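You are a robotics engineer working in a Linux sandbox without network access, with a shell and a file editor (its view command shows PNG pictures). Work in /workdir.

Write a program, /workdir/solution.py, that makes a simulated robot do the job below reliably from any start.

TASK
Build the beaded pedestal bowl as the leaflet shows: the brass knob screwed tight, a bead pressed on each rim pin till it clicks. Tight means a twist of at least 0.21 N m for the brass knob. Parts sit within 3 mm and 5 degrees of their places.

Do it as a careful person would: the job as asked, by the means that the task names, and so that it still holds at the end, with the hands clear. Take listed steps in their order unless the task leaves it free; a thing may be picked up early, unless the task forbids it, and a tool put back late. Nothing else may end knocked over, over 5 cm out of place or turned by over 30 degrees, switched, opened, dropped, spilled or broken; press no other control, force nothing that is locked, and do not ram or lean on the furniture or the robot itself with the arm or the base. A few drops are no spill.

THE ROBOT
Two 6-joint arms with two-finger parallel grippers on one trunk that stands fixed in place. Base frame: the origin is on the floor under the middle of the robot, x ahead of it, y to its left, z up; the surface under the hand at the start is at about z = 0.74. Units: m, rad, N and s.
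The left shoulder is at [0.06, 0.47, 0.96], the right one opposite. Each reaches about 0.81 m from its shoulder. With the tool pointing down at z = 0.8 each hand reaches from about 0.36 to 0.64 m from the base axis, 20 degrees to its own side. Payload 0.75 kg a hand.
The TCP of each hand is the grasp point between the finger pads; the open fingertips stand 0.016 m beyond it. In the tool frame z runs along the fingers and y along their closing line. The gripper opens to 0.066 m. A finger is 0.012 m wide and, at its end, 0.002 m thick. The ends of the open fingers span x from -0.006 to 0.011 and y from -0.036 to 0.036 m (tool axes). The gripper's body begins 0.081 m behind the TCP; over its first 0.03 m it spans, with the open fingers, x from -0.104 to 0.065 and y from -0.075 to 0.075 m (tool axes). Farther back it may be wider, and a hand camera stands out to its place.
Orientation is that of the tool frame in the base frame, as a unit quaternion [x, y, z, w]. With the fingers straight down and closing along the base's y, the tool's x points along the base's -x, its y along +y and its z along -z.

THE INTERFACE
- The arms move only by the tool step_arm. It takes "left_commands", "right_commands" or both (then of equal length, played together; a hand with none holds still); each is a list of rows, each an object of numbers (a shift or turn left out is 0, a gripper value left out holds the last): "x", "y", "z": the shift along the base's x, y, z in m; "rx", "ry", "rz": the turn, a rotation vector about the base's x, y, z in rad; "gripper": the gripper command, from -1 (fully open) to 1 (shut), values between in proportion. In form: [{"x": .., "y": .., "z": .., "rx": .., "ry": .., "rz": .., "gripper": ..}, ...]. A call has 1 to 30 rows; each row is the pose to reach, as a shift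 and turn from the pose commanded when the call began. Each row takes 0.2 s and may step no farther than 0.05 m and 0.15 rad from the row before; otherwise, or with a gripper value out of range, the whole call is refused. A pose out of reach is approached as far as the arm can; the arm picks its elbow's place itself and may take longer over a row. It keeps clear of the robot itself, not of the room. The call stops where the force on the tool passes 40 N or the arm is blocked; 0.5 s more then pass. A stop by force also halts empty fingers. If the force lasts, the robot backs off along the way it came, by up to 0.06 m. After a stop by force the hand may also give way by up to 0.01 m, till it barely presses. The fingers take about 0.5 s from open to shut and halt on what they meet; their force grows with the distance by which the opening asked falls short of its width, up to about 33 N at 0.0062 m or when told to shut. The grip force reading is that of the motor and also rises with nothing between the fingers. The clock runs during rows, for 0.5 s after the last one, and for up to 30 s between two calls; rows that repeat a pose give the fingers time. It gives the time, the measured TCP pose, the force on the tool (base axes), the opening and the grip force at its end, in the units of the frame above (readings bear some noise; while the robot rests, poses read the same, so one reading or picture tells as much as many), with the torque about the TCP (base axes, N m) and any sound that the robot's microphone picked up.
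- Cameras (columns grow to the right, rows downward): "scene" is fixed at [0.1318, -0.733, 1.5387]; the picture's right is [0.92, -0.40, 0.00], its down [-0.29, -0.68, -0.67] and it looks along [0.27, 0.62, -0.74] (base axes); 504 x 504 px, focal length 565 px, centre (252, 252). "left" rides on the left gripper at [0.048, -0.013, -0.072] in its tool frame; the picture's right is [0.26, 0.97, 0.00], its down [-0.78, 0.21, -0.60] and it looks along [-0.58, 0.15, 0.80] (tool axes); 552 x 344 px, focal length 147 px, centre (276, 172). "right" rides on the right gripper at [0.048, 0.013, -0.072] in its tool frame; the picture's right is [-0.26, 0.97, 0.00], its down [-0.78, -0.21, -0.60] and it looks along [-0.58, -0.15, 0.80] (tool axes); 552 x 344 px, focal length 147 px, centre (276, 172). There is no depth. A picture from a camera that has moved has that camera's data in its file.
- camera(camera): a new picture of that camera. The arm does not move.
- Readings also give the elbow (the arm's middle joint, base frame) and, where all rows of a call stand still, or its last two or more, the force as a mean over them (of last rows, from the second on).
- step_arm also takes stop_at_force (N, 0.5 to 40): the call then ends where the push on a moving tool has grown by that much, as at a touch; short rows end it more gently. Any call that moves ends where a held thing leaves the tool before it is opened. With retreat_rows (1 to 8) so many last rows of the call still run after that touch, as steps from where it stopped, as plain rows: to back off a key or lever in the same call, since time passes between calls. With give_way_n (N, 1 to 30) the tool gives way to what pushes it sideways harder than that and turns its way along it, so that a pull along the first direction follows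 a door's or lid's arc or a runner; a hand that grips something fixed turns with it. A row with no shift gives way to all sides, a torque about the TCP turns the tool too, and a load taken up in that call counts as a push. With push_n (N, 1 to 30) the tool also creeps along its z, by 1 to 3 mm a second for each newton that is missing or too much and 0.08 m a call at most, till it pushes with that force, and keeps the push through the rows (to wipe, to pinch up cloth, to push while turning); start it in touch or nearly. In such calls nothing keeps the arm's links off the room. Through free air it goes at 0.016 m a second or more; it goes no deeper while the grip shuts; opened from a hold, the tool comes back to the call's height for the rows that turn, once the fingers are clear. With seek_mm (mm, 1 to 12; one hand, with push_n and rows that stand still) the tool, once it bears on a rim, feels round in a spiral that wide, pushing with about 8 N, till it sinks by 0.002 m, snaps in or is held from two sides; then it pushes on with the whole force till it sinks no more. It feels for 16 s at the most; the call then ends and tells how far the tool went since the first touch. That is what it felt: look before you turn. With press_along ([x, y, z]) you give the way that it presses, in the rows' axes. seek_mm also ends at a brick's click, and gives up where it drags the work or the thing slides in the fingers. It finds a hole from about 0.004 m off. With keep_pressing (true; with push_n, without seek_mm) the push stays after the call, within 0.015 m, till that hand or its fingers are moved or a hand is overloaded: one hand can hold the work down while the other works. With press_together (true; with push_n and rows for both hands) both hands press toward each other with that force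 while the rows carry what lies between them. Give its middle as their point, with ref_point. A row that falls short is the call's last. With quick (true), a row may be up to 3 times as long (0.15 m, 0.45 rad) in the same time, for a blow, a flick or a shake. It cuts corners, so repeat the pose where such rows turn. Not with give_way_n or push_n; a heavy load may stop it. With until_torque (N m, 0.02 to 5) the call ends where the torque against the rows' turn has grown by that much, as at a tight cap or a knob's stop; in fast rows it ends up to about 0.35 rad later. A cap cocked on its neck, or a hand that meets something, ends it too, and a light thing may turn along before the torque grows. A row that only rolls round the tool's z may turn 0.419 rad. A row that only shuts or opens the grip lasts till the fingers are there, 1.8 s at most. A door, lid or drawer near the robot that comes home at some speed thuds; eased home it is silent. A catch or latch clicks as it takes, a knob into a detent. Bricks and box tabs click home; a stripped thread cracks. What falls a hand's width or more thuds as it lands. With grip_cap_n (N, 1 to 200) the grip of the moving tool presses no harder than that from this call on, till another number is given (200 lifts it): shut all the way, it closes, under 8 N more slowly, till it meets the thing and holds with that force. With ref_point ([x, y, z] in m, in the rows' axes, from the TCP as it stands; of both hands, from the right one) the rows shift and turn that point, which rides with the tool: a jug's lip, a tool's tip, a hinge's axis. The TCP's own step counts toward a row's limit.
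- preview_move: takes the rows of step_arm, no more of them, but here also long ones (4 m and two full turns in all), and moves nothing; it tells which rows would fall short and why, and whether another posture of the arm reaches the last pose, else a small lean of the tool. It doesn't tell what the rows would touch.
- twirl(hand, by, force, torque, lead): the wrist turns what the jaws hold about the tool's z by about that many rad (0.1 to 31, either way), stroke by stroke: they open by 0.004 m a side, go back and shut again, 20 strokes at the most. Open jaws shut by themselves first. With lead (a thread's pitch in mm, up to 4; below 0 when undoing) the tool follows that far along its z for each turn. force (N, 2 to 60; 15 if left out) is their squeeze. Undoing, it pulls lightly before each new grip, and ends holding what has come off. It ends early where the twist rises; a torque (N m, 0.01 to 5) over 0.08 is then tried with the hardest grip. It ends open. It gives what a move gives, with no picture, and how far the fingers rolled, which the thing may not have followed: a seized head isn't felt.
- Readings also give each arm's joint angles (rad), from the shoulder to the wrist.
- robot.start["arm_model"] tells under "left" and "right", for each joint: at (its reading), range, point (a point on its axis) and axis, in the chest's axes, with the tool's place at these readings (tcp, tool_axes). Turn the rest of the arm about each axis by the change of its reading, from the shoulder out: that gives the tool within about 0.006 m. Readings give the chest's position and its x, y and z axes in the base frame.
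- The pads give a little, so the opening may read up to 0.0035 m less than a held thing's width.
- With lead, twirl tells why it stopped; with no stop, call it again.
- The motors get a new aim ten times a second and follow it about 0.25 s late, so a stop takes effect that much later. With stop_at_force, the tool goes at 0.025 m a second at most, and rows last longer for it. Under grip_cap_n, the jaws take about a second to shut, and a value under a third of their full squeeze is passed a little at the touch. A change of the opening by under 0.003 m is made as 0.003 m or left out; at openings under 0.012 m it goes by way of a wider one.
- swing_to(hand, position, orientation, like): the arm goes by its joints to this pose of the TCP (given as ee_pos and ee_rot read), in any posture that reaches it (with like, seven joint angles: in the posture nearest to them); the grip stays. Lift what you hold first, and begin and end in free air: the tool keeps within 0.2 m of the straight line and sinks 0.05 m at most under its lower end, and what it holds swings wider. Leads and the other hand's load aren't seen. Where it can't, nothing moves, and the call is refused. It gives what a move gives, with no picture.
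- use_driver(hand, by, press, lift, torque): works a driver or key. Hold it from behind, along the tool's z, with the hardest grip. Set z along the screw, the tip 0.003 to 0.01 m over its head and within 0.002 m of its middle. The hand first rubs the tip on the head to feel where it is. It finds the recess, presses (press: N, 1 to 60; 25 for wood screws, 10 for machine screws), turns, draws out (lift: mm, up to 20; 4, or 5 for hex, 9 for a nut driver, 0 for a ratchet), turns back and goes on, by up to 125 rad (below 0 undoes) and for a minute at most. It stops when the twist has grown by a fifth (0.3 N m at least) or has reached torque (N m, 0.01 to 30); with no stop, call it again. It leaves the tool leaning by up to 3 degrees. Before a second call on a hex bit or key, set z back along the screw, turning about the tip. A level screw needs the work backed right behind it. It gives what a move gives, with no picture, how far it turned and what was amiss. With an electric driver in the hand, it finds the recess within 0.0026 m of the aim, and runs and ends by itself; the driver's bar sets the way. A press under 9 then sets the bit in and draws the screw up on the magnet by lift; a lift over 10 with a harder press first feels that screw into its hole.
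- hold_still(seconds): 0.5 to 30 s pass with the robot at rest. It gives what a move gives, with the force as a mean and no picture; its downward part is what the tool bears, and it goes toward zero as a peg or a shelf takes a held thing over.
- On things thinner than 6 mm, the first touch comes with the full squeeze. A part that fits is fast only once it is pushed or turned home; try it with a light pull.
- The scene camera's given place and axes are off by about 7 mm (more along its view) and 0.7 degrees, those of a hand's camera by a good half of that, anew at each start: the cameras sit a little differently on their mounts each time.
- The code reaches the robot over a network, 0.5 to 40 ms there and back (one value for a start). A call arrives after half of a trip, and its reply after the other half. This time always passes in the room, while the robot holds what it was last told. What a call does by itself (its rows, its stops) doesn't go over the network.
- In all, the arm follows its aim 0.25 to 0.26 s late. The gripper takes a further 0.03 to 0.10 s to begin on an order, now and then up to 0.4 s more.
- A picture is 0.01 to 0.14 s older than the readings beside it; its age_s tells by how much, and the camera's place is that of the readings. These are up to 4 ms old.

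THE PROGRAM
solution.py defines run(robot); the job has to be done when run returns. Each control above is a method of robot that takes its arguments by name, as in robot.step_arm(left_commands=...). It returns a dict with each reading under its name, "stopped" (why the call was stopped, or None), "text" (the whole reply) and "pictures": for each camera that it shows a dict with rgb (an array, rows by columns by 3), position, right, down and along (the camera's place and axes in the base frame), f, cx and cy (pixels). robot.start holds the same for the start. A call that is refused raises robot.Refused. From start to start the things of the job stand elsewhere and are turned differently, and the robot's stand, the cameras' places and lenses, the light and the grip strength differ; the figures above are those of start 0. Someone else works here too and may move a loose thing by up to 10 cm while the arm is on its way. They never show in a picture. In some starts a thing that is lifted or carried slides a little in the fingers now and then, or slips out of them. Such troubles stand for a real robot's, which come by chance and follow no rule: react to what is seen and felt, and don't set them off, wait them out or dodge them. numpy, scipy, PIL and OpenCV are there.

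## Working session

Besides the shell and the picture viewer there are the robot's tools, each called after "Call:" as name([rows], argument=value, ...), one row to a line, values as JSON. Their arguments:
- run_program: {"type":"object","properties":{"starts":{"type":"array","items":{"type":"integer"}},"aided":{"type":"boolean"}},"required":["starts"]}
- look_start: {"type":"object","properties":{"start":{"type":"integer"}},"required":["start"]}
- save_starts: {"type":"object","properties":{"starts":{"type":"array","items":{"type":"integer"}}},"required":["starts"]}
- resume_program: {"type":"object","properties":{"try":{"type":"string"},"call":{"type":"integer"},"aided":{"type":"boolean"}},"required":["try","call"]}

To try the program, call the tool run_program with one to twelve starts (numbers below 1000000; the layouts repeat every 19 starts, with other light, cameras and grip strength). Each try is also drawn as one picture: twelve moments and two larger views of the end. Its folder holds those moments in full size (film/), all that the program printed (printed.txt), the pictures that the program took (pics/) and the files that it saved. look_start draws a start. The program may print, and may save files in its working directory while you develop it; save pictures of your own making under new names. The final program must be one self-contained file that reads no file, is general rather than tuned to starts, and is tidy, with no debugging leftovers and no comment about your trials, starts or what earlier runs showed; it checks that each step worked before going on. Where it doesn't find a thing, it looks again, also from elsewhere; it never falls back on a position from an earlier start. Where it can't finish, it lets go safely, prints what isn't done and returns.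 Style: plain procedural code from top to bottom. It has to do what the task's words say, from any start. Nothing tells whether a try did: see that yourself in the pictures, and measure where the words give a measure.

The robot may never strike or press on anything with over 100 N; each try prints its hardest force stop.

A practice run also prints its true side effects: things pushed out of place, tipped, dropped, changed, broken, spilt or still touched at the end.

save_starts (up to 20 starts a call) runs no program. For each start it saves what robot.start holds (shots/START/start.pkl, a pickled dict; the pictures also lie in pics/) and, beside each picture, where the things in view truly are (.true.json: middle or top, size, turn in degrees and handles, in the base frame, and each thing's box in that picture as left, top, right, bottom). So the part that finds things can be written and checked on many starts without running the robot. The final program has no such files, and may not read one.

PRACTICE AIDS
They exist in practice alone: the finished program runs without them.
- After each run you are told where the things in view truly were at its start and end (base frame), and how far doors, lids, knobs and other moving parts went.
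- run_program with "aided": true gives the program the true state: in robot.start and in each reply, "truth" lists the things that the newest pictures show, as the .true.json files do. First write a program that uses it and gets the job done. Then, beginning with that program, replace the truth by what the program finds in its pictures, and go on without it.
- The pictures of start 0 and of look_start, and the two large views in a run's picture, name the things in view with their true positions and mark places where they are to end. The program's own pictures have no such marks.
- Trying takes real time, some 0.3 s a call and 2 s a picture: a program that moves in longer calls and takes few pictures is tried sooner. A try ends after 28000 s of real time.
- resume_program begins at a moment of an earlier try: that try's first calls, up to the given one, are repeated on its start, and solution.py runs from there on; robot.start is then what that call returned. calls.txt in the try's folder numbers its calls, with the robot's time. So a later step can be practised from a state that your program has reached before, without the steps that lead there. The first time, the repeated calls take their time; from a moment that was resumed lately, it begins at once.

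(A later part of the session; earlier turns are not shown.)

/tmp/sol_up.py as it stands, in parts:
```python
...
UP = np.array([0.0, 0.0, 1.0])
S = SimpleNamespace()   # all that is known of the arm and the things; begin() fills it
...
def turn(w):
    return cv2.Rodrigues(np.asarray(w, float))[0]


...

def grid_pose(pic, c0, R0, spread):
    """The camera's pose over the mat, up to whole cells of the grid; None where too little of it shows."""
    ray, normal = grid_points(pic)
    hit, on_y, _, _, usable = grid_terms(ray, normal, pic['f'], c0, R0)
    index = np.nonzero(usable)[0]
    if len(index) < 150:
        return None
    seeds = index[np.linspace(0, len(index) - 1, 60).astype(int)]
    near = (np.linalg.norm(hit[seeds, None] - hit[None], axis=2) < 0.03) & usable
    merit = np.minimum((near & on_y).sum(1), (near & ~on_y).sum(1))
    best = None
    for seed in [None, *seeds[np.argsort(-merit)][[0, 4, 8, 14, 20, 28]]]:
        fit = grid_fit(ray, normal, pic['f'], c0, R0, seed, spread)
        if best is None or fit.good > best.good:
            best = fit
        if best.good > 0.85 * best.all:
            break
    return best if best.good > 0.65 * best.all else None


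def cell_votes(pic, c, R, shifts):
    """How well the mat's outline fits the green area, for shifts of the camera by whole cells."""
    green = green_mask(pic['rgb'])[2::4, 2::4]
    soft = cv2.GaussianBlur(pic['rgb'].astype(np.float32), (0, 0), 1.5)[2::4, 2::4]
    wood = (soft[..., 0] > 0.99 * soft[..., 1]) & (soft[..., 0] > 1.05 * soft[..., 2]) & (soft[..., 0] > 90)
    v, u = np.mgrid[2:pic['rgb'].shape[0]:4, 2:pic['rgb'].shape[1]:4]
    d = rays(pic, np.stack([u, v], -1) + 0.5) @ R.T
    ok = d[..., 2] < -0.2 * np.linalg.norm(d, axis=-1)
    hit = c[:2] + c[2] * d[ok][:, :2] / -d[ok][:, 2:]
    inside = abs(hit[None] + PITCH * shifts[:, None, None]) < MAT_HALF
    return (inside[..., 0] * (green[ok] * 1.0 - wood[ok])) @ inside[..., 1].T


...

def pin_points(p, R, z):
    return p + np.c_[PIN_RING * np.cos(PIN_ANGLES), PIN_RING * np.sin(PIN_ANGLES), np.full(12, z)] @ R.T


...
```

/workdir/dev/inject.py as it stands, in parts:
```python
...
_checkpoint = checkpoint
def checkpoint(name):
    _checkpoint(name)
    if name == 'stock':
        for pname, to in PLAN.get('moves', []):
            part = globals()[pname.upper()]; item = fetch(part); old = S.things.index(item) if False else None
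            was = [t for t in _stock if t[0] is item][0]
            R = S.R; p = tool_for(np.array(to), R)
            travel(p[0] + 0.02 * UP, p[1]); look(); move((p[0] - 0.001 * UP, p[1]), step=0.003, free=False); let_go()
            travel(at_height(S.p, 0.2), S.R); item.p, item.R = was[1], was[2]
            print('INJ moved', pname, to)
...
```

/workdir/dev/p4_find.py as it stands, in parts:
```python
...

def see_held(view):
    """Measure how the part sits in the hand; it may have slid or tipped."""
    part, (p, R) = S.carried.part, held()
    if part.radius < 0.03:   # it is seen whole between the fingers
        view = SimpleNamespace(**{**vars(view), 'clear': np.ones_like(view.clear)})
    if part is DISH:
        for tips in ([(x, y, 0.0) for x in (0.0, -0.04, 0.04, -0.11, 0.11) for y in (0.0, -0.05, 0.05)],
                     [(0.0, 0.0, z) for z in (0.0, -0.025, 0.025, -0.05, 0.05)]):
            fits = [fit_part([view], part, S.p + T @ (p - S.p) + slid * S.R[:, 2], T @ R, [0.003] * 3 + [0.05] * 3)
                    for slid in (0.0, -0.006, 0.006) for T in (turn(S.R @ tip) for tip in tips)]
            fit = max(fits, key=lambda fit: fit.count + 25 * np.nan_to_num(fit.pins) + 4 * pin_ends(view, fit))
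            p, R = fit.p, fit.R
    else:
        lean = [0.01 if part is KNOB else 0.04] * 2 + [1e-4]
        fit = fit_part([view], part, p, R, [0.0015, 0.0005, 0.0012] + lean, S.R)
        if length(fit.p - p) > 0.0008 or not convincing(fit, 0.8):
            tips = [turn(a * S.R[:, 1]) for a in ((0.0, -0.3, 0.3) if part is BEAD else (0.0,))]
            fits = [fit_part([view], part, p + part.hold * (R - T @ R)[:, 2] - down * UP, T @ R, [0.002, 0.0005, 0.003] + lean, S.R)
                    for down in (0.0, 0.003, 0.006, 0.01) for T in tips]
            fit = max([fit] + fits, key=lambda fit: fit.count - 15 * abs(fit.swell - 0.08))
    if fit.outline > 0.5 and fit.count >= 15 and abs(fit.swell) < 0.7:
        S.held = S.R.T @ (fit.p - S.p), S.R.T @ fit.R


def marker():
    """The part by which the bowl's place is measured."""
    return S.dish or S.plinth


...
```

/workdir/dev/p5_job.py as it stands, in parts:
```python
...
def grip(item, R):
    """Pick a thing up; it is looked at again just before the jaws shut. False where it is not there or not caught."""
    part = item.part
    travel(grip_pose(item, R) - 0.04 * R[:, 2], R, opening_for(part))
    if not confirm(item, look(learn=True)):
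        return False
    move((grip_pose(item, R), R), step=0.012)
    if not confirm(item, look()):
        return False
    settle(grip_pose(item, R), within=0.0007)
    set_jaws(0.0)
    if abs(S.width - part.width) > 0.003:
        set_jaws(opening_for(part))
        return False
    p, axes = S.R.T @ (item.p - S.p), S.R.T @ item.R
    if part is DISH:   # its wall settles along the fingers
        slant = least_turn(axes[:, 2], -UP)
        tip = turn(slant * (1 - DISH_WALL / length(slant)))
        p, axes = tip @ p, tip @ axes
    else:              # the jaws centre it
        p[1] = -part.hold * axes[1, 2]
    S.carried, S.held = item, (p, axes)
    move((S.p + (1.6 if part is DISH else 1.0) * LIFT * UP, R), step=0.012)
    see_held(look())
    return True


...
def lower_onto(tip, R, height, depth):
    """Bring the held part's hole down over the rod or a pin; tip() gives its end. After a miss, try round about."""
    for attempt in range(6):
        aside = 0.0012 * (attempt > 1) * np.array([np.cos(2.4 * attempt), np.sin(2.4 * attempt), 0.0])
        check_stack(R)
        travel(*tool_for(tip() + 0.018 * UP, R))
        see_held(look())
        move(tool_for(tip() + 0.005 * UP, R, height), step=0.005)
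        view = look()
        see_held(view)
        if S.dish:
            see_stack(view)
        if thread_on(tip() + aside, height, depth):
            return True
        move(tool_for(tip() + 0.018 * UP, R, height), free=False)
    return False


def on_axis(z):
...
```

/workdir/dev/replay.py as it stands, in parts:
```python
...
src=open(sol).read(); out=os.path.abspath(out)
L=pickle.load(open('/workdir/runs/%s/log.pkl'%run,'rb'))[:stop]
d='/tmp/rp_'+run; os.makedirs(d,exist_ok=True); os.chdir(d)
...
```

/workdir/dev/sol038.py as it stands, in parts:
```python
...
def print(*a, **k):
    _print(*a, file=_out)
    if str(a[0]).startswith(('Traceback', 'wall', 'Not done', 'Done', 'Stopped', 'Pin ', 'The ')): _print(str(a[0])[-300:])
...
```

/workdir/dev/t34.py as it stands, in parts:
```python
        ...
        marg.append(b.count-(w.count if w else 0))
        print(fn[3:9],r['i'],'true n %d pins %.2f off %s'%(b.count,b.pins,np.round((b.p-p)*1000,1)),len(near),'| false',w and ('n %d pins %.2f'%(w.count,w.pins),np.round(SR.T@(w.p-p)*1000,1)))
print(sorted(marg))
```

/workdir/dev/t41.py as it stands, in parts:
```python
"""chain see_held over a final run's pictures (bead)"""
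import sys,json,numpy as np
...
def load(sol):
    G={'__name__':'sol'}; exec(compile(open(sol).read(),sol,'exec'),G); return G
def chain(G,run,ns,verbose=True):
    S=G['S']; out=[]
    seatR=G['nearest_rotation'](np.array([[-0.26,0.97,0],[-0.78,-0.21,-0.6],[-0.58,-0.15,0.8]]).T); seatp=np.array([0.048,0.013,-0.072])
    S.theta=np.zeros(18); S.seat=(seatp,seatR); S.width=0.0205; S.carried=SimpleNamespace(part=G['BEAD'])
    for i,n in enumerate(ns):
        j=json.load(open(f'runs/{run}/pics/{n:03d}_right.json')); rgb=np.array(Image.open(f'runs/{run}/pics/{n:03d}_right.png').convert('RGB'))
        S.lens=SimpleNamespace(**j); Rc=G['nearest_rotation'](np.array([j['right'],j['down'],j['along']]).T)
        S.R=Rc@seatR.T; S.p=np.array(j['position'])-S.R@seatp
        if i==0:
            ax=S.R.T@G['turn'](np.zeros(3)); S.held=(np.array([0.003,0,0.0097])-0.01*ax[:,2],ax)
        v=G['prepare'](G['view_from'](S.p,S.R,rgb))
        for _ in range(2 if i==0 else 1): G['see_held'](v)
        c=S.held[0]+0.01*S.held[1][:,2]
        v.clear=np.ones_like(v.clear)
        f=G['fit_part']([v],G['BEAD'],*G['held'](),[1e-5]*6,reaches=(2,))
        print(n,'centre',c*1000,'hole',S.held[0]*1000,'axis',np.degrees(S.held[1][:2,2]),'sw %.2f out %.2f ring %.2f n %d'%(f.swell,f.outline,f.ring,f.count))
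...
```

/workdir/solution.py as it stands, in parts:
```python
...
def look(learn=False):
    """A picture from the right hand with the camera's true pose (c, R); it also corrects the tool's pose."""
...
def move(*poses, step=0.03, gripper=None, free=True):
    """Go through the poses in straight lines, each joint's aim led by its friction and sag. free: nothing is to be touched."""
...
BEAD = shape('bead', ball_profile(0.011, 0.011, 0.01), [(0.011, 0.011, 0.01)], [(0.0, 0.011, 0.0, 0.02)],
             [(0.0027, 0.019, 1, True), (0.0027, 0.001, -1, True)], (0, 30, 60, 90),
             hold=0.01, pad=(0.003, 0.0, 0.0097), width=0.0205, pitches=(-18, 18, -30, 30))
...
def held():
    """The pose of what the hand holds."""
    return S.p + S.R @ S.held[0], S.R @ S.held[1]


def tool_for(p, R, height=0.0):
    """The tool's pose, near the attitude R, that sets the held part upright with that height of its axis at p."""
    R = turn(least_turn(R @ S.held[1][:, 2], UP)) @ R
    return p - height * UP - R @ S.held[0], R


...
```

```bash
cd /workdir && cat > dev/t42.py <<'E'
import sys,json,numpy as np,cv2
sys.path.insert(0,'dev')
from t41 import *
G=load('/tmp/sol_up.py'); S=G['S']; turn=G['turn']; UP=G['UP']
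run='044_start406'; org=np.array([0.406,-0.136,0.746])
seatR=G['nearest_rotation'](np.array([[-0.26,0.97,0],[-0.78,-0.21,-0.6],[-0.58,-0.15,0.8]]).T); seatp=np.array([0.048,0.013,-0.072])
S.theta=np.zeros(18); S.seat=(seatp,seatR); S.width=0.0205; S.carried=SimpleNamespace(part=G['BEAD'])
tiles=[]
for i,n in enumerate([381,383,385,389,393,395,397,406,410]):
    j=json.load(open(f'runs/{run}/pics/{n:03d}_right.json')); rgb=np.array(Image.open(f'runs/{run}/pics/{n:03d}_right.png').convert('RGB'))
    S.lens=SimpleNamespace(**j); Rc=G['nearest_rotation'](np.array([j['right'],j['down'],j['along']]).T); c0=np.array(j['position'])-org
    pic=dict(j,rgb=rgb); fix=G['grid_pose'](pic,c0,Rc,(0.008,0.08))
    if i==0:
        sh=np.arange(-3,4); votes=G['cell_votes'](pic,fix.c,fix.R,sh); a,b=np.unravel_index(votes.argmax(),votes.shape); fix.c[:2]+=0.02*sh[[a,b]]; off=fix.c-c0
    fix.c[:2]-=0.02*np.round((fix.c-c0-off)[:2]/0.02)
    S.R=fix.R@seatR.T; S.p=fix.c-S.R@seatp
    if i==0:
        ax=S.R.T; S.held=(np.array([0.003,0,0.0097])-0.01*ax[:,2],ax)
    if n==410: S.width=0
    v=G['prepare'](G['view_from'](S.p,S.R,rgb))
    if n!=410:
        for _ in range(2): G['see_held'](v)
    p,R=G['held'](); vv=G['without'](v,[(G['BEAD'],p,R)]) if n!=410 else v
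    fits=[G['fit_part']([vv],G['DISH'],np.array([0.051+dx,-0.004+dy,0.0955]),turn(np.radians(a)*UP),[0.003,0.003,0.0005,0.003,0.003,0.03],beads=(0,3,6)) for a in (-8,-5,-2) for dx in (-.003,0,.003) for dy in (-.003,0,.003)]
    f=max(fits,key=lambda f:f.count)
    pin=G['pin_points'](f.p,f.R,0.071)[9]
    print(n,'grid',fix.good,fix.all,'cam off',(fix.c-c0)*1000,np.degrees(G['turn_of'](fix.R@Rc.T)),'dish',f.p*1000,np.degrees(G['turn_of'](f.R)),'n',f.count,'pins %.2f'%f.pins,'hole-pin',(p-pin)*1000,'tilt',np.degrees(R[:2,2]))
    im=cv2.resize(rgb,None,fx=3,fy=3,interpolation=cv2.INTER_CUBIC)
    for z in (0.056,0.071):
        for uv in G['project'](v,G['pin_points'](f.p,f.R,z)): cv2.circle(im,tuple((uv*3).round().astype(int).tolist()),2,(255,0,0) if z>.06 else (0,255,255),-1)
    cv2.putText(im,str(n),(410,20),0,0.7,(255,0,0),2); tiles.append(im[:700,400:1200])
Image.fromarray(np.vstack([np.hstack(tiles[k:k+3]) for k in (0,3,6)])).save('/tmp/t42.png')
E
python dev/t42.py
```

```text
381 grid 1722 1769 cam off [-1.1 -3.3  3.4] [ 1.7 -1.   2.7] dish [49.6 -0.4 95.7] [ 0.   0.  -1.6] n 131 pins 0.99 hole-pin [-2.3 85.7 33.2] tilt [2.3 1.8]
383 grid 952 1010 cam off [-4.5 -3.9  2.3] [ 1.6 -1.6  2.7] dish [48.2 -0.6 95.1] [-0.  -0.  -1.3] n 86 pins 0.90 hole-pin [-0.2 -3.3 14.2] tilt [ 0.6 -0.2]
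385 grid 926 971 cam off [-4.6 -3.3  2.5] [ 1.5 -1.6  2.7] dish [48.  -0.3 95. ] [-0.  -0.  -1.2] n 80 pins 0.81 hole-pin [ 0.2 -0.1  6.2] tilt [ 1.  -0.2]
389 grid 838 872 cam off [-4.6 -3.2  2.6] [ 1.6 -1.6  2.7] dish [48.2 -0.3 95. ] [-0.  -0.1 -1.2] n 78 pins 0.91 hole-pin [ 3.1  2.5 -3.7] tilt [ 2.7 -0.1]
393 grid 1679 1728 cam off [-1.  -3.5  3. ] [ 1.8 -1.   2.7] dish [49.8 -0.5 95.6] [ 0.   0.  -1.4] n 130 pins 0.99 hole-pin [-1.5 82.7 48.7] tilt [ 3.1 -6.1]
395 grid 755 798 cam off [-3.1 -3.9  3. ] [ 1.8 -1.4  2.7] dish [48.8 -0.6 95.2] [-0.  -0.  -1.2] n 93 pins 0.91 hole-pin [ 2.5 -0.1 28.5] tilt [ 4.6 -6.2]
397 grid 796 836 cam off [-4.6 -3.2  3.3] [ 1.2 -0.4  3.3] dish [48.3 -0.4 95.5] [ 0.  -0.  -1.3] n 86 pins 0.89 hole-pin [ 2.6  1.9 16.5] tilt [-6.8  8.5]
406 grid 693 739 cam off [-4.1 -2.7  2.9] [ 1.2 -0.2  3.3] dish [48.5 -0.1 95. ] [ 0.1  0.1 -1.3] n 64 pins 0.88 hole-pin [0.2 1.7 0.4] tilt [-5.  10.2]
410 grid 808 893 cam off [-4.5 -1.6  2.3] [ 1.  -0.3  3.5] dish [48.1  0.6 95. ] [ 0.1  0.  -1.1] n 103 pins 0.93 hole-pin [-0.7 -0.1 26.3] tilt [-7.2  9.3]
```

View /tmp/t42.png

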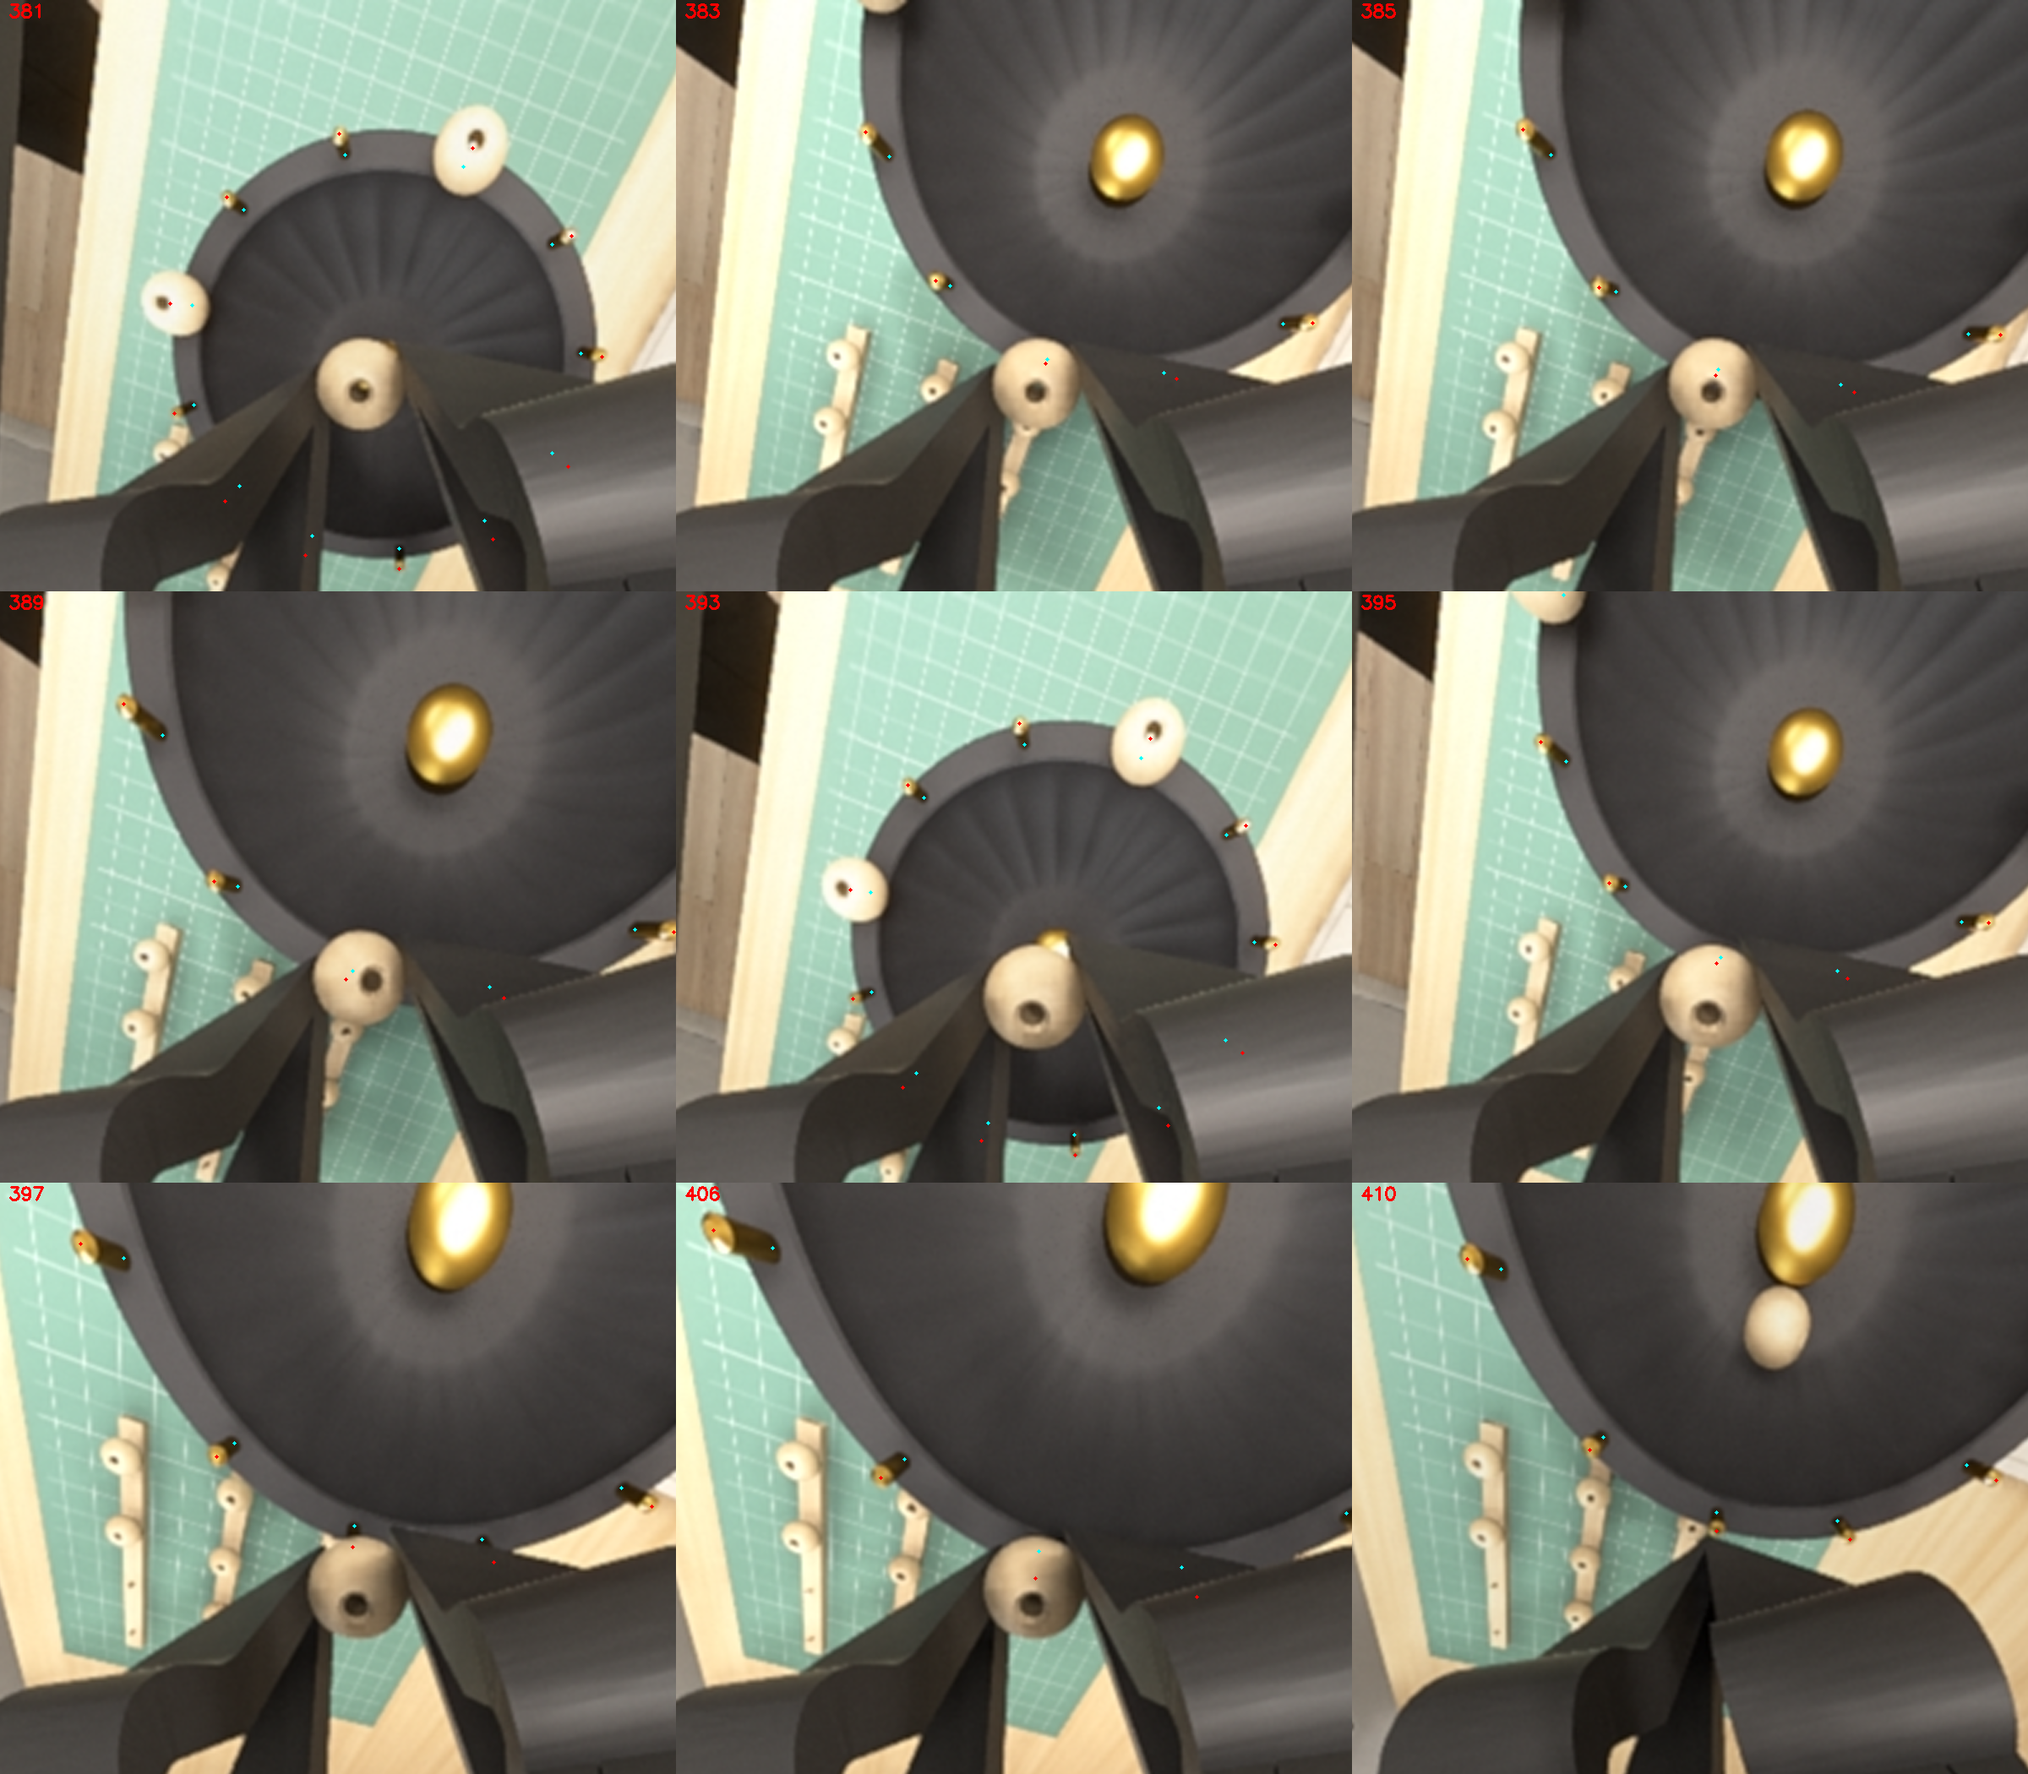

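```bash
cd /workdir && cat dev/build.sh dev/inject.py; python - <<'E'
f='dev/p4_find.py'; s=open(f).read()
old="for down in (0.0, 0.003, 0.006, 0.01) for T in tips]"
new="for down in (0.0, 0.003, 0.006, 0.01, -0.004, -0.008, -0.012) for T in tips]"
assert s.count(old)==1
s=s.replace(old,new)
old='"""Measure how the part sits in the hand; it may have slid or tipped."""'
new='"""Measure how the part sits in the hand; it may have slid down, been pushed up or tipped."""'
assert s.count(old)==1
open(f,'w').write(s.replace(old,new))
E
cat > dev/t43.py <<'E'
"""replay a dev log with the old build; at each see_held (not dish) also run the new see_held from the same state"""
import sys,os,pickle,numpy as np,re
from types import SimpleNamespace
run=sys.argv[1]
src=''.join(open('/workdir/dev/bak043/'+f).read() for f in sorted(os.listdir('/workdir/dev/bak043')) if f.endswith('.py'))
src='\n'.join(l for l in src.split('\n') if not l.strip().startswith('checkpoint('))
new=open('/workdir/dev/p4_find.py').read(); new=new[new.index('def see_held'):new.index('def marker')].replace('def see_held','def see_held_new')
L=pickle.load(open('/workdir/runs/%s/log.pkl'%run,'rb'))
class End(BaseException): pass
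class Fake:
    class Refused(Exception): pass
    start=L[0]['reply']; i=0
    def __getattr__(s,name):
        def f(**kw):
            s.i+=1
            if s.i>=len(L) or L[s.i]['call']!=name: print('end at',s.i,name); raise End
            if 'refused' in L[s.i]: raise Fake.Refused(L[s.i]['refused'])
            return L[s.i]['reply']
        return f
G={'__name__':'sol'}; exec(compile(src+'\n'+new,'sol','exec'),G); S=G['S']; F=Fake(); n=[0,0]
np.set_printoptions(suppress=True,linewidth=200,precision=1)
old=G['see_held']
def see(view):
    if S.carried.part.name=='dish': return old(view)
    before=S.held; G['see_held_new'](view); b=S.held; S.held=before; old(view); a=S.held
    n[0]+=1
    if np.linalg.norm(a[0]-b[0])>0.0005:
        n[1]+=1; print(run,F.i,S.carried.part.name,'before',before[0]*1000,'old',a[0]*1000,'new',b[0]*1000,'axis',np.degrees(a[1][:2,2]),np.degrees(b[1][:2,2]))
G['see_held']=see
try: G['run'](F)
except End: pass
print(run,'calls',F.i,'of',len(L),'looks',n)
E
(for s in 300 302 304 205 210; do python dev/t43.py 043_start$s; done > /tmp/a.txt 2>&1 &) ; for s in 301 303 100 101 209; do timeout 110 python dev/t43.py 043_start$s; done > /tmp/b.txt 2>&1; cat /tmp/a.txt /tmp/b.txt
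```

```text
#!/bin/bash
# build.sh [-i] [extra files]: dev build with wrapper (-i: with injected troubles)
cd /workdir; I=""; if [ "$1" = "-i" ]; then I=dev/inject.py; shift; fi
cat dev/p[1-9]_*.py "$@" dev/wrap.py $I > solution.py; python -m py_compile solution.py

# ---- development: injected troubles ----
import os as _os
_START = int(_os.getcwd().split('start')[-1]); _rng = np.random.default_rng(_START)
PLAN = eval(open('/workdir/dev/plan.txt').read()).get(_START, {})
NBEADS = PLAN.get('n', 1)
_drops = list(PLAN.get('drops', []))     # (part name, which call after the grip, share of the rows)
_count = [0]
_getattr = _Spy.__getattr__
def _spy_getattr(self, name):
    f = _getattr(self, name)
    if name != 'step_arm': return f
    def call(**kw):
        if not S.carried: _count[0] = 0
        elif _drops and _drops[0][0] == S.carried.part.name and S.width > 0.003:
            _count[0] += 1
            if _count[0] > _drops[0][1]:
                rows = kw['right_commands']; k = max(1, int(_drops.pop(0)[2] * len(rows)))
                rows = [dict(r) for r in rows[:k + 1]]; rows[-1]['gripper'] = jaws(S.carried.part.width + 0.008)
                if len(rows) > 2: rows[-2]['gripper'] = rows[-1]['gripper']
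                f(right_commands=rows); r = dict(f(right_commands=[dict(gripper=1.0)])); r['stopped'] = 'injected slip'
                print('INJ drop', S.carried.part.name, 'tcp base', r['right_ee_pos']); _count[0] = 0
                return r
        return f(**kw)
    return call
_Spy.__getattr__ = _spy_getattr
_checkpoint = checkpoint
def checkpoint(name):
    _checkpoint(name)
    if name == 'stock':
        for pname, to in PLAN.get('moves', []):
            part = globals()[pname.upper()]; item = fetch(part); old = S.things.index(item) if False else None
            was = [t for t in _stock if t[0] is item][0]
            R = S.R; p = tool_for(np.array(to), R)
            travel(p[0] + 0.02 * UP, p[1]); look(); move((p[0] - 0.001 * UP, p[1]), step=0.003, free=False); let_go()
            travel(at_height(S.p, 0.2), S.R); item.p, item.R = was[1], was[2]
            print('INJ moved', pname, to)
_take = take_stock
def take_stock(views):
    global _stock
    _take(views); _stock = [(t, t.p, t.R) for t in S.things]
043_start300 444 bead before [-0.5  0.1 19.9] old [-2.7  0.1 17.9] new [-2.1  0.3 16.7] axis [31.6 -1.3] [31.7 -1. ]
Done.
043_start300 calls 666 of 667 looks [77, 1]
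Done.
043_start302 calls 684 of 685 looks [77, 0]
043_start304 417 bead before [-1.  -0.4 18.4] old [-0.8 -0.5 18.7] new [ 0.3 -0.1 16.4] axis [18.9  0.5] [19.3  0.9]
043_start304 557 bead before [-0.4 -0.1 20. ] old [-0.4 -0.3 19.9] new [ 0.7 -0.  17.5] axis [17.8  0.9] [18.1  1.4]
043_start304 629 bead before [ 0.   0.  18.5] old [-0.   0.  18.7] new [ 0.3  0.1 17.9] axis [18.1 -1.2] [18.1 -0.9]
Done.
043_start304 calls 716 of 717 looks [77, 3]
043_start205 437 bead before [-0.  -0.2 19.4] old [-0.2 -0.  19.5] new [ 0.4  0.1 18.6] axis [18.  -0.1] [18.   0.2]
043_start205 556 bead before [ 0.  -0.1 21.8] old [-0.1 -0.1 21.7] new [ 1.1  0.2 19.6] axis [17.5  0.3] [17.8  0.5]
043_start205 597 bead before [-0.8 -0.2 19.4] old [-1.4 -0.2 18.2] new [-0.7 -0.1 17.1] axis [22.5  0.6] [22.5  0.9]
Done.
043_start205 calls 680 of 681 looks [77, 3]
Done.
043_start301 calls 672 of 673 looks [77, 0]
043_start303 603 bead before [-0.9 -0.1 20.2] old [-0.9 -0.2 20.4] new [-0.5 -0.1 19.6] axis [18.1  0.7] [18.2  0.9]
Done.
043_start303 calls 695 of 696 looks [77, 1]
Done.
043_start100 calls 679 of 680 looks [77, 0]
Done.
043_start101 calls 679 of 680 looks [77, 0]
043_start209 283 bead before [-0.9 -0.3 19.4] old [-3.4 -0.5 17.4] new [-2.7 -0.3 16.1] axis [31.2  1.5] [31.3  1.7]
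Done.
043_start209 calls 631 of 632 looks [77, 1]
```

```bash
cd /workdir && sleep 100; cat /tmp/a.txt | tail -5; for x in "304 417" "304 557" "304 629" "205 437" "205 556" "205 597" "303 603"; do set -- $x; echo "== $x"; grep -n -B3 -A3 "see_held.*#$2\$" runs/043_start$1/trace.txt | cut -c1-150; done
```

```text
043_start205 597 bead before [-0.8 -0.2 19.4] old [-1.4 -0.2 18.2] new [-0.7 -0.1 17.1] axis [22.5  0.6] [22.5  0.9]
Done.
043_start205 calls 680 of 681 looks [77, 3]
Done.
043_start210 calls 665 of 666 looks [77, 0]
== 304 417
158-see_held True held [-0.8 -0.3 18.4] tilt [-0.2  0. ] last sw 0.20 out 0.86 ring 1.00 pins nan n 78 #413
159-see_stack True yaw -2.0 p [50.6 -0.7 95.6] tilt [-0. -0.] sw -0.18 out 0.97 ring 1.00 pins 0.99 n 130 #413
160-see_held True held [-1.  -0.4 18.4] tilt [0.4 1.2] last sw 0.20 out 0.88 ring 0.88 pins nan n 77 #415
161:see_held True held [-0.8 -0.5 18.7] tilt [ 0.3 -1. ] last sw 0.50 out 0.79 ring 0.25 pins nan n 61 #417
162-see_stack True yaw -1.8 p [50.1 -0.8 95.1] tilt [0.  0.1] sw -0.00 out 1.00 ring 1.00 pins 0.79 n 71 #417
163-settle miss [0.1 0.4 2.3] step [ 4.9 -1.6  0.1] tcp [ 52.  -83.2 186.7] w 20.2 F [-2.3, -1.2, -0.6]  #420
164-see_held True held [-1.  -0.5 19.1] tilt [ 1.2 -1. ] last sw 0.36 out 0.75 ring 0.50 pins nan n 62 #422
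== 304 557
233-confirm bead True p [ -19.7 -191.6   10. ] tilt [-0. -0.] sw -0.10 out 0.76 ring 1.00 pins nan n 71 #549
234-confirm bead True p [ -19.8 -191.9   10. ] tilt [-0. -0.] sw -0.14 out 0.79 ring 1.00 pins nan n 73 #551
235-settle miss [0.6 0.4 0.7] step [ 1.8 -2.6  1.1] tcp [ -17.  -196.9   29. ] w 36.0 F [2.3, 0.5, -3.6]  #554
236:see_held True held [-0.4 -0.3 19.9] tilt [0.2 0.5] last sw -0.06 out 0.64 ring 0.75 pins nan n 58 #557
237-plan_pin pin 5 lean [18. -3.] yaw -97 #557
238-see_held True held [-0.5 -0.4 19.9] tilt [-0.2  0.3] last sw 0.25 out 0.88 ring 1.00 pins nan n 79 #560
239-see_stack True yaw -1.8 p [50.4 -0.5 95.4] tilt [-0.1  0.1] sw -0.25 out 1.00 ring 1.00 pins 0.98 n 206 #560
== 304 629
277-plan_pin pin 8 lean [ 7. 17.] yaw -26 #624
278-see_held True held [ 0.   0.  18.5] tilt [ 0.5 -0.1] last sw 0.25 out 0.85 ring 1.00 pins nan n 77 #627
279-see_stack True yaw -1.7 p [50.2 -1.  95.7] tilt [-0. -0.] sw -0.25 out 0.91 ring 1.00 pins 0.97 n 188 #627
280:see_held True held [-0.   0.  18.7] tilt [0.7 0.2] last sw 0.48 out 0.81 ring 0.19 pins nan n 61 #629
281-see_held True held [-0.1  0.1 18.8] tilt [-0.7 -0.1] last sw 0.19 out 0.88 ring 1.00 pins nan n 79 #631
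282-see_stack True yaw -1.6 p [50.4 -0.7 95.5] tilt [0.1 0.1] sw 0.03 out 1.00 ring 0.90 pins 1.00 n 111 #631
283-settle miss [0.1 0.5 5. ] step [11.3 -1.6 -1. ] tcp [ 14.2 -70.  189.4] w 20.2 F [7.3, 3.7, -0.4]  #635
== 205 437
184-settle miss [-0.2 -0.2  0.1] step [ 0.4  2.2 -0.9] tcp [  49.6 -249.7   28.4] w 36.0 F [5.8, 0.8, -4.2]  #430
185-see_held True held [-0.  -0.2 19.4] tilt [ 0.6 -0.3] last sw 0.12 out 0.86 ring 1.00 pins nan n 78 #433
186-plan_pin pin 2 lean [  3. -17.] yaw -169 #433
187:see_held True held [-0.2 -0.  19.5] tilt [0.1 0.9] last sw 0.56 out 0.74 ring 0.19 pins nan n 56 #437
188-see_stack True yaw -0.3 p [49.6 -0.8 96. ] tilt [-0.  0.] sw -0.04 out 0.97 ring 1.00 pins 0.88 n 157 #437
189-see_held True held [-0.4 -0.1 19.6] tilt [0.2 0.6] last sw 0.12 out 0.90 ring 1.00 pins nan n 81 #439
190-see_held True held [-0.5 -0.2 19.8] tilt [ 0.  -0.3] last sw 0.13 out 0.86 ring 1.00 pins nan n 78 #441
== 205 556
244-settle miss [0.9 0.6 2.2] step [ 6.8 -1.1 -1. ] tcp [ -84.3 -143.    30.5] w 36.0 F [1.8, -0.5, -3.8]  #550
245-see_held True held [ 0.  -0.1 21.8] tilt [0.2 0.2] last sw 0.04 out 0.85 ring 1.00 pins nan n 77 #553
246-plan_pin pin 7 lean [11. 13.] yaw -39 #553
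247:see_held True held [-0.1 -0.1 21.7] tilt [0.  0.1] last sw 0.55 out 0.83 ring 0.12 pins nan n 62 #556
248-see_stack True yaw -0.3 p [50.  -1.  95.7] tilt [ 0.1 -0. ] sw -0.21 out 1.00 ring 1.00 pins 0.95 n 189 #556
249-see_held True held [-0.2 -0.1 21.6] tilt [0.2 0.7] last sw 0.14 out 0.94 ring 1.00 pins nan n 84 #558
250-see_held True held [-0.2 -0.1 21.7] tilt [ 0.3 -0.5] last sw 0.21 out 0.89 ring 1.00 pins nan n 80 #560
== 205 597
270-see_held True held [-0.8 -0.2 19.4] tilt [-0.3 -0.3] last sw 0.20 out 0.94 ring 1.00 pins nan n 84 #594
271-see_stack True yaw -0.3 p [49.7 -1.2 95.9] tilt [0.1 0.1] sw -0.06 out 1.00 ring 1.00 pins 0.95 n 152 #594
272-settle miss [0.8 0.4 9. ] step [21.   0.4  0.5] tcp [ 15.4 -71.7 194.1] w 20.2 F [7.3, 3.4, -0.4]  #594
273:see_held True held [-1.4 -0.2 18.2] tilt [-2.2  2.7] last sw -0.68 out 0.72 ring 0.75 pins nan n 64 #597
274-thread_on True hole [ -2.2  -1.1 -13.5] tcp [ 12.3 -72.4 170.6] w 20.4 F [1.9, 1.4, 4.8]  #597
275-let_go tcp [ 12.2 -72.1 170.7] w 36.2 F [0.7, -0.9, -0.2]  #598
276-see_stack True yaw -3.3 p [50.8 -3.3 95.9] tilt [0.1 0. ] sw -0.06 out 1.00 ring 1.00 pins 0.94 n 132 #601
== 303 603
266-plan_pin pin 8 lean [ 9. 16.] yaw -27 #598
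267-see_held True held [-0.9 -0.1 20.2] tilt [0.2 0.2] last sw 0.21 out 0.85 ring 1.00 pins nan n 77 #601
268-see_stack True yaw -4.1 p [49.3 -1.  95.8] tilt [ 0.1 -0.1] sw -0.18 out 0.95 ring 1.00 pins 0.97 n 182 #601
269:see_held True held [-0.9 -0.2 20.4] tilt [1.1 0.6] last sw 0.55 out 0.81 ring 0.12 pins nan n 60 #603
270-see_held True held [-1.  -0.2 20.2] tilt [-0.9  0.3] last sw 0.17 out 0.83 ring 1.00 pins nan n 76 #605
271-see_stack True yaw -4.1 p [49.1 -1.2 95.7] tilt [0.1 0. ] sw 0.04 out 1.00 ring 0.90 pins 0.97 n 125 #605
272-settle miss [ 1.1  0.6 10.6] step [25.1  0.4  1.7] tcp [ 10.4 -68.5 196.7] w 20.2 F [0.0, 0.5, -2.2]  #607
```

```bash
cd /workdir && python - <<'E'
f='dev/p4_find.py'; s=open(f).read()
def rep(old,new):
    global s
    assert s.count(old)==1,old
    s=s.replace(old,new)
rep('''def see_held(view):
    """Measure how the part sits in the hand; it may have slid down, been pushed up or tipped."""''',
'''def see_held(view, pushed=False):
    """Measure how the part sits in the hand; it may have tipped or slid down or, where it was pushed from below, up."""''')
rep('''            tips = [turn(a * S.R[:, 1]) for a in ((0.0, -0.3, 0.3) if part is BEAD else (0.0,))]
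''','''            tips = [turn(a * S.R[:, 1]) for a in ((0.0, -0.3, 0.3) if part is BEAD else (0.0,))]
            slides = (0.0, 0.003, 0.006, 0.01) + pushed * (-0.004, -0.008, -0.012)
''')
rep("for down in (0.0, 0.003, 0.006, 0.01, -0.004, -0.008, -0.012) for T in tips]","for down in slides for T in tips]")
open(f,'w').write(s)
f='dev/p5_job.py'; s=open(f).read()
rep('''            see_held(look())
            p, R = held()
            off =''','''            see_held(look(), pushed=True)
            p, R = held()
            off =''')
rep('''        move(tool_for(tip() + 0.018 * UP, R, height), free=False)
    return False
''','''        move(tool_for(tip() + 0.018 * UP, R, height), free=False)
        see_held(look(), pushed=True)
    return False
''')
open(f,'w').write(s)
E
cat > dev/inj_miss.py <<'E'

# ---- development: deliberate misses of pins ----
import os as _os
_rng = np.random.default_rng(int(_os.getcwd().split('start')[-1]))
_thread = thread_on; _missed = set()
def thread_on(tip, height, depth):
    if S.carried.part is BEAD and len(S.beads) not in _missed:
        _missed.add(len(S.beads)); a = _rng.uniform(0, 2 * np.pi); r = _rng.uniform(0.0018, 0.004)
        print('INJ miss %.1f mm at %.0f' % (r * 1000, np.degrees(a)))
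        tip = tip + r * np.array([np.cos(a), np.sin(a), 0.0])
    return _thread(tip, height, depth)
PIN_ORDER = PIN_ORDER[:8]
E
cat dev/p[1-9]_*.py dev/wrap.py dev/inj_miss.py > solution.py; python -m py_compile solution.py && echo ok
```

```text
ok
```

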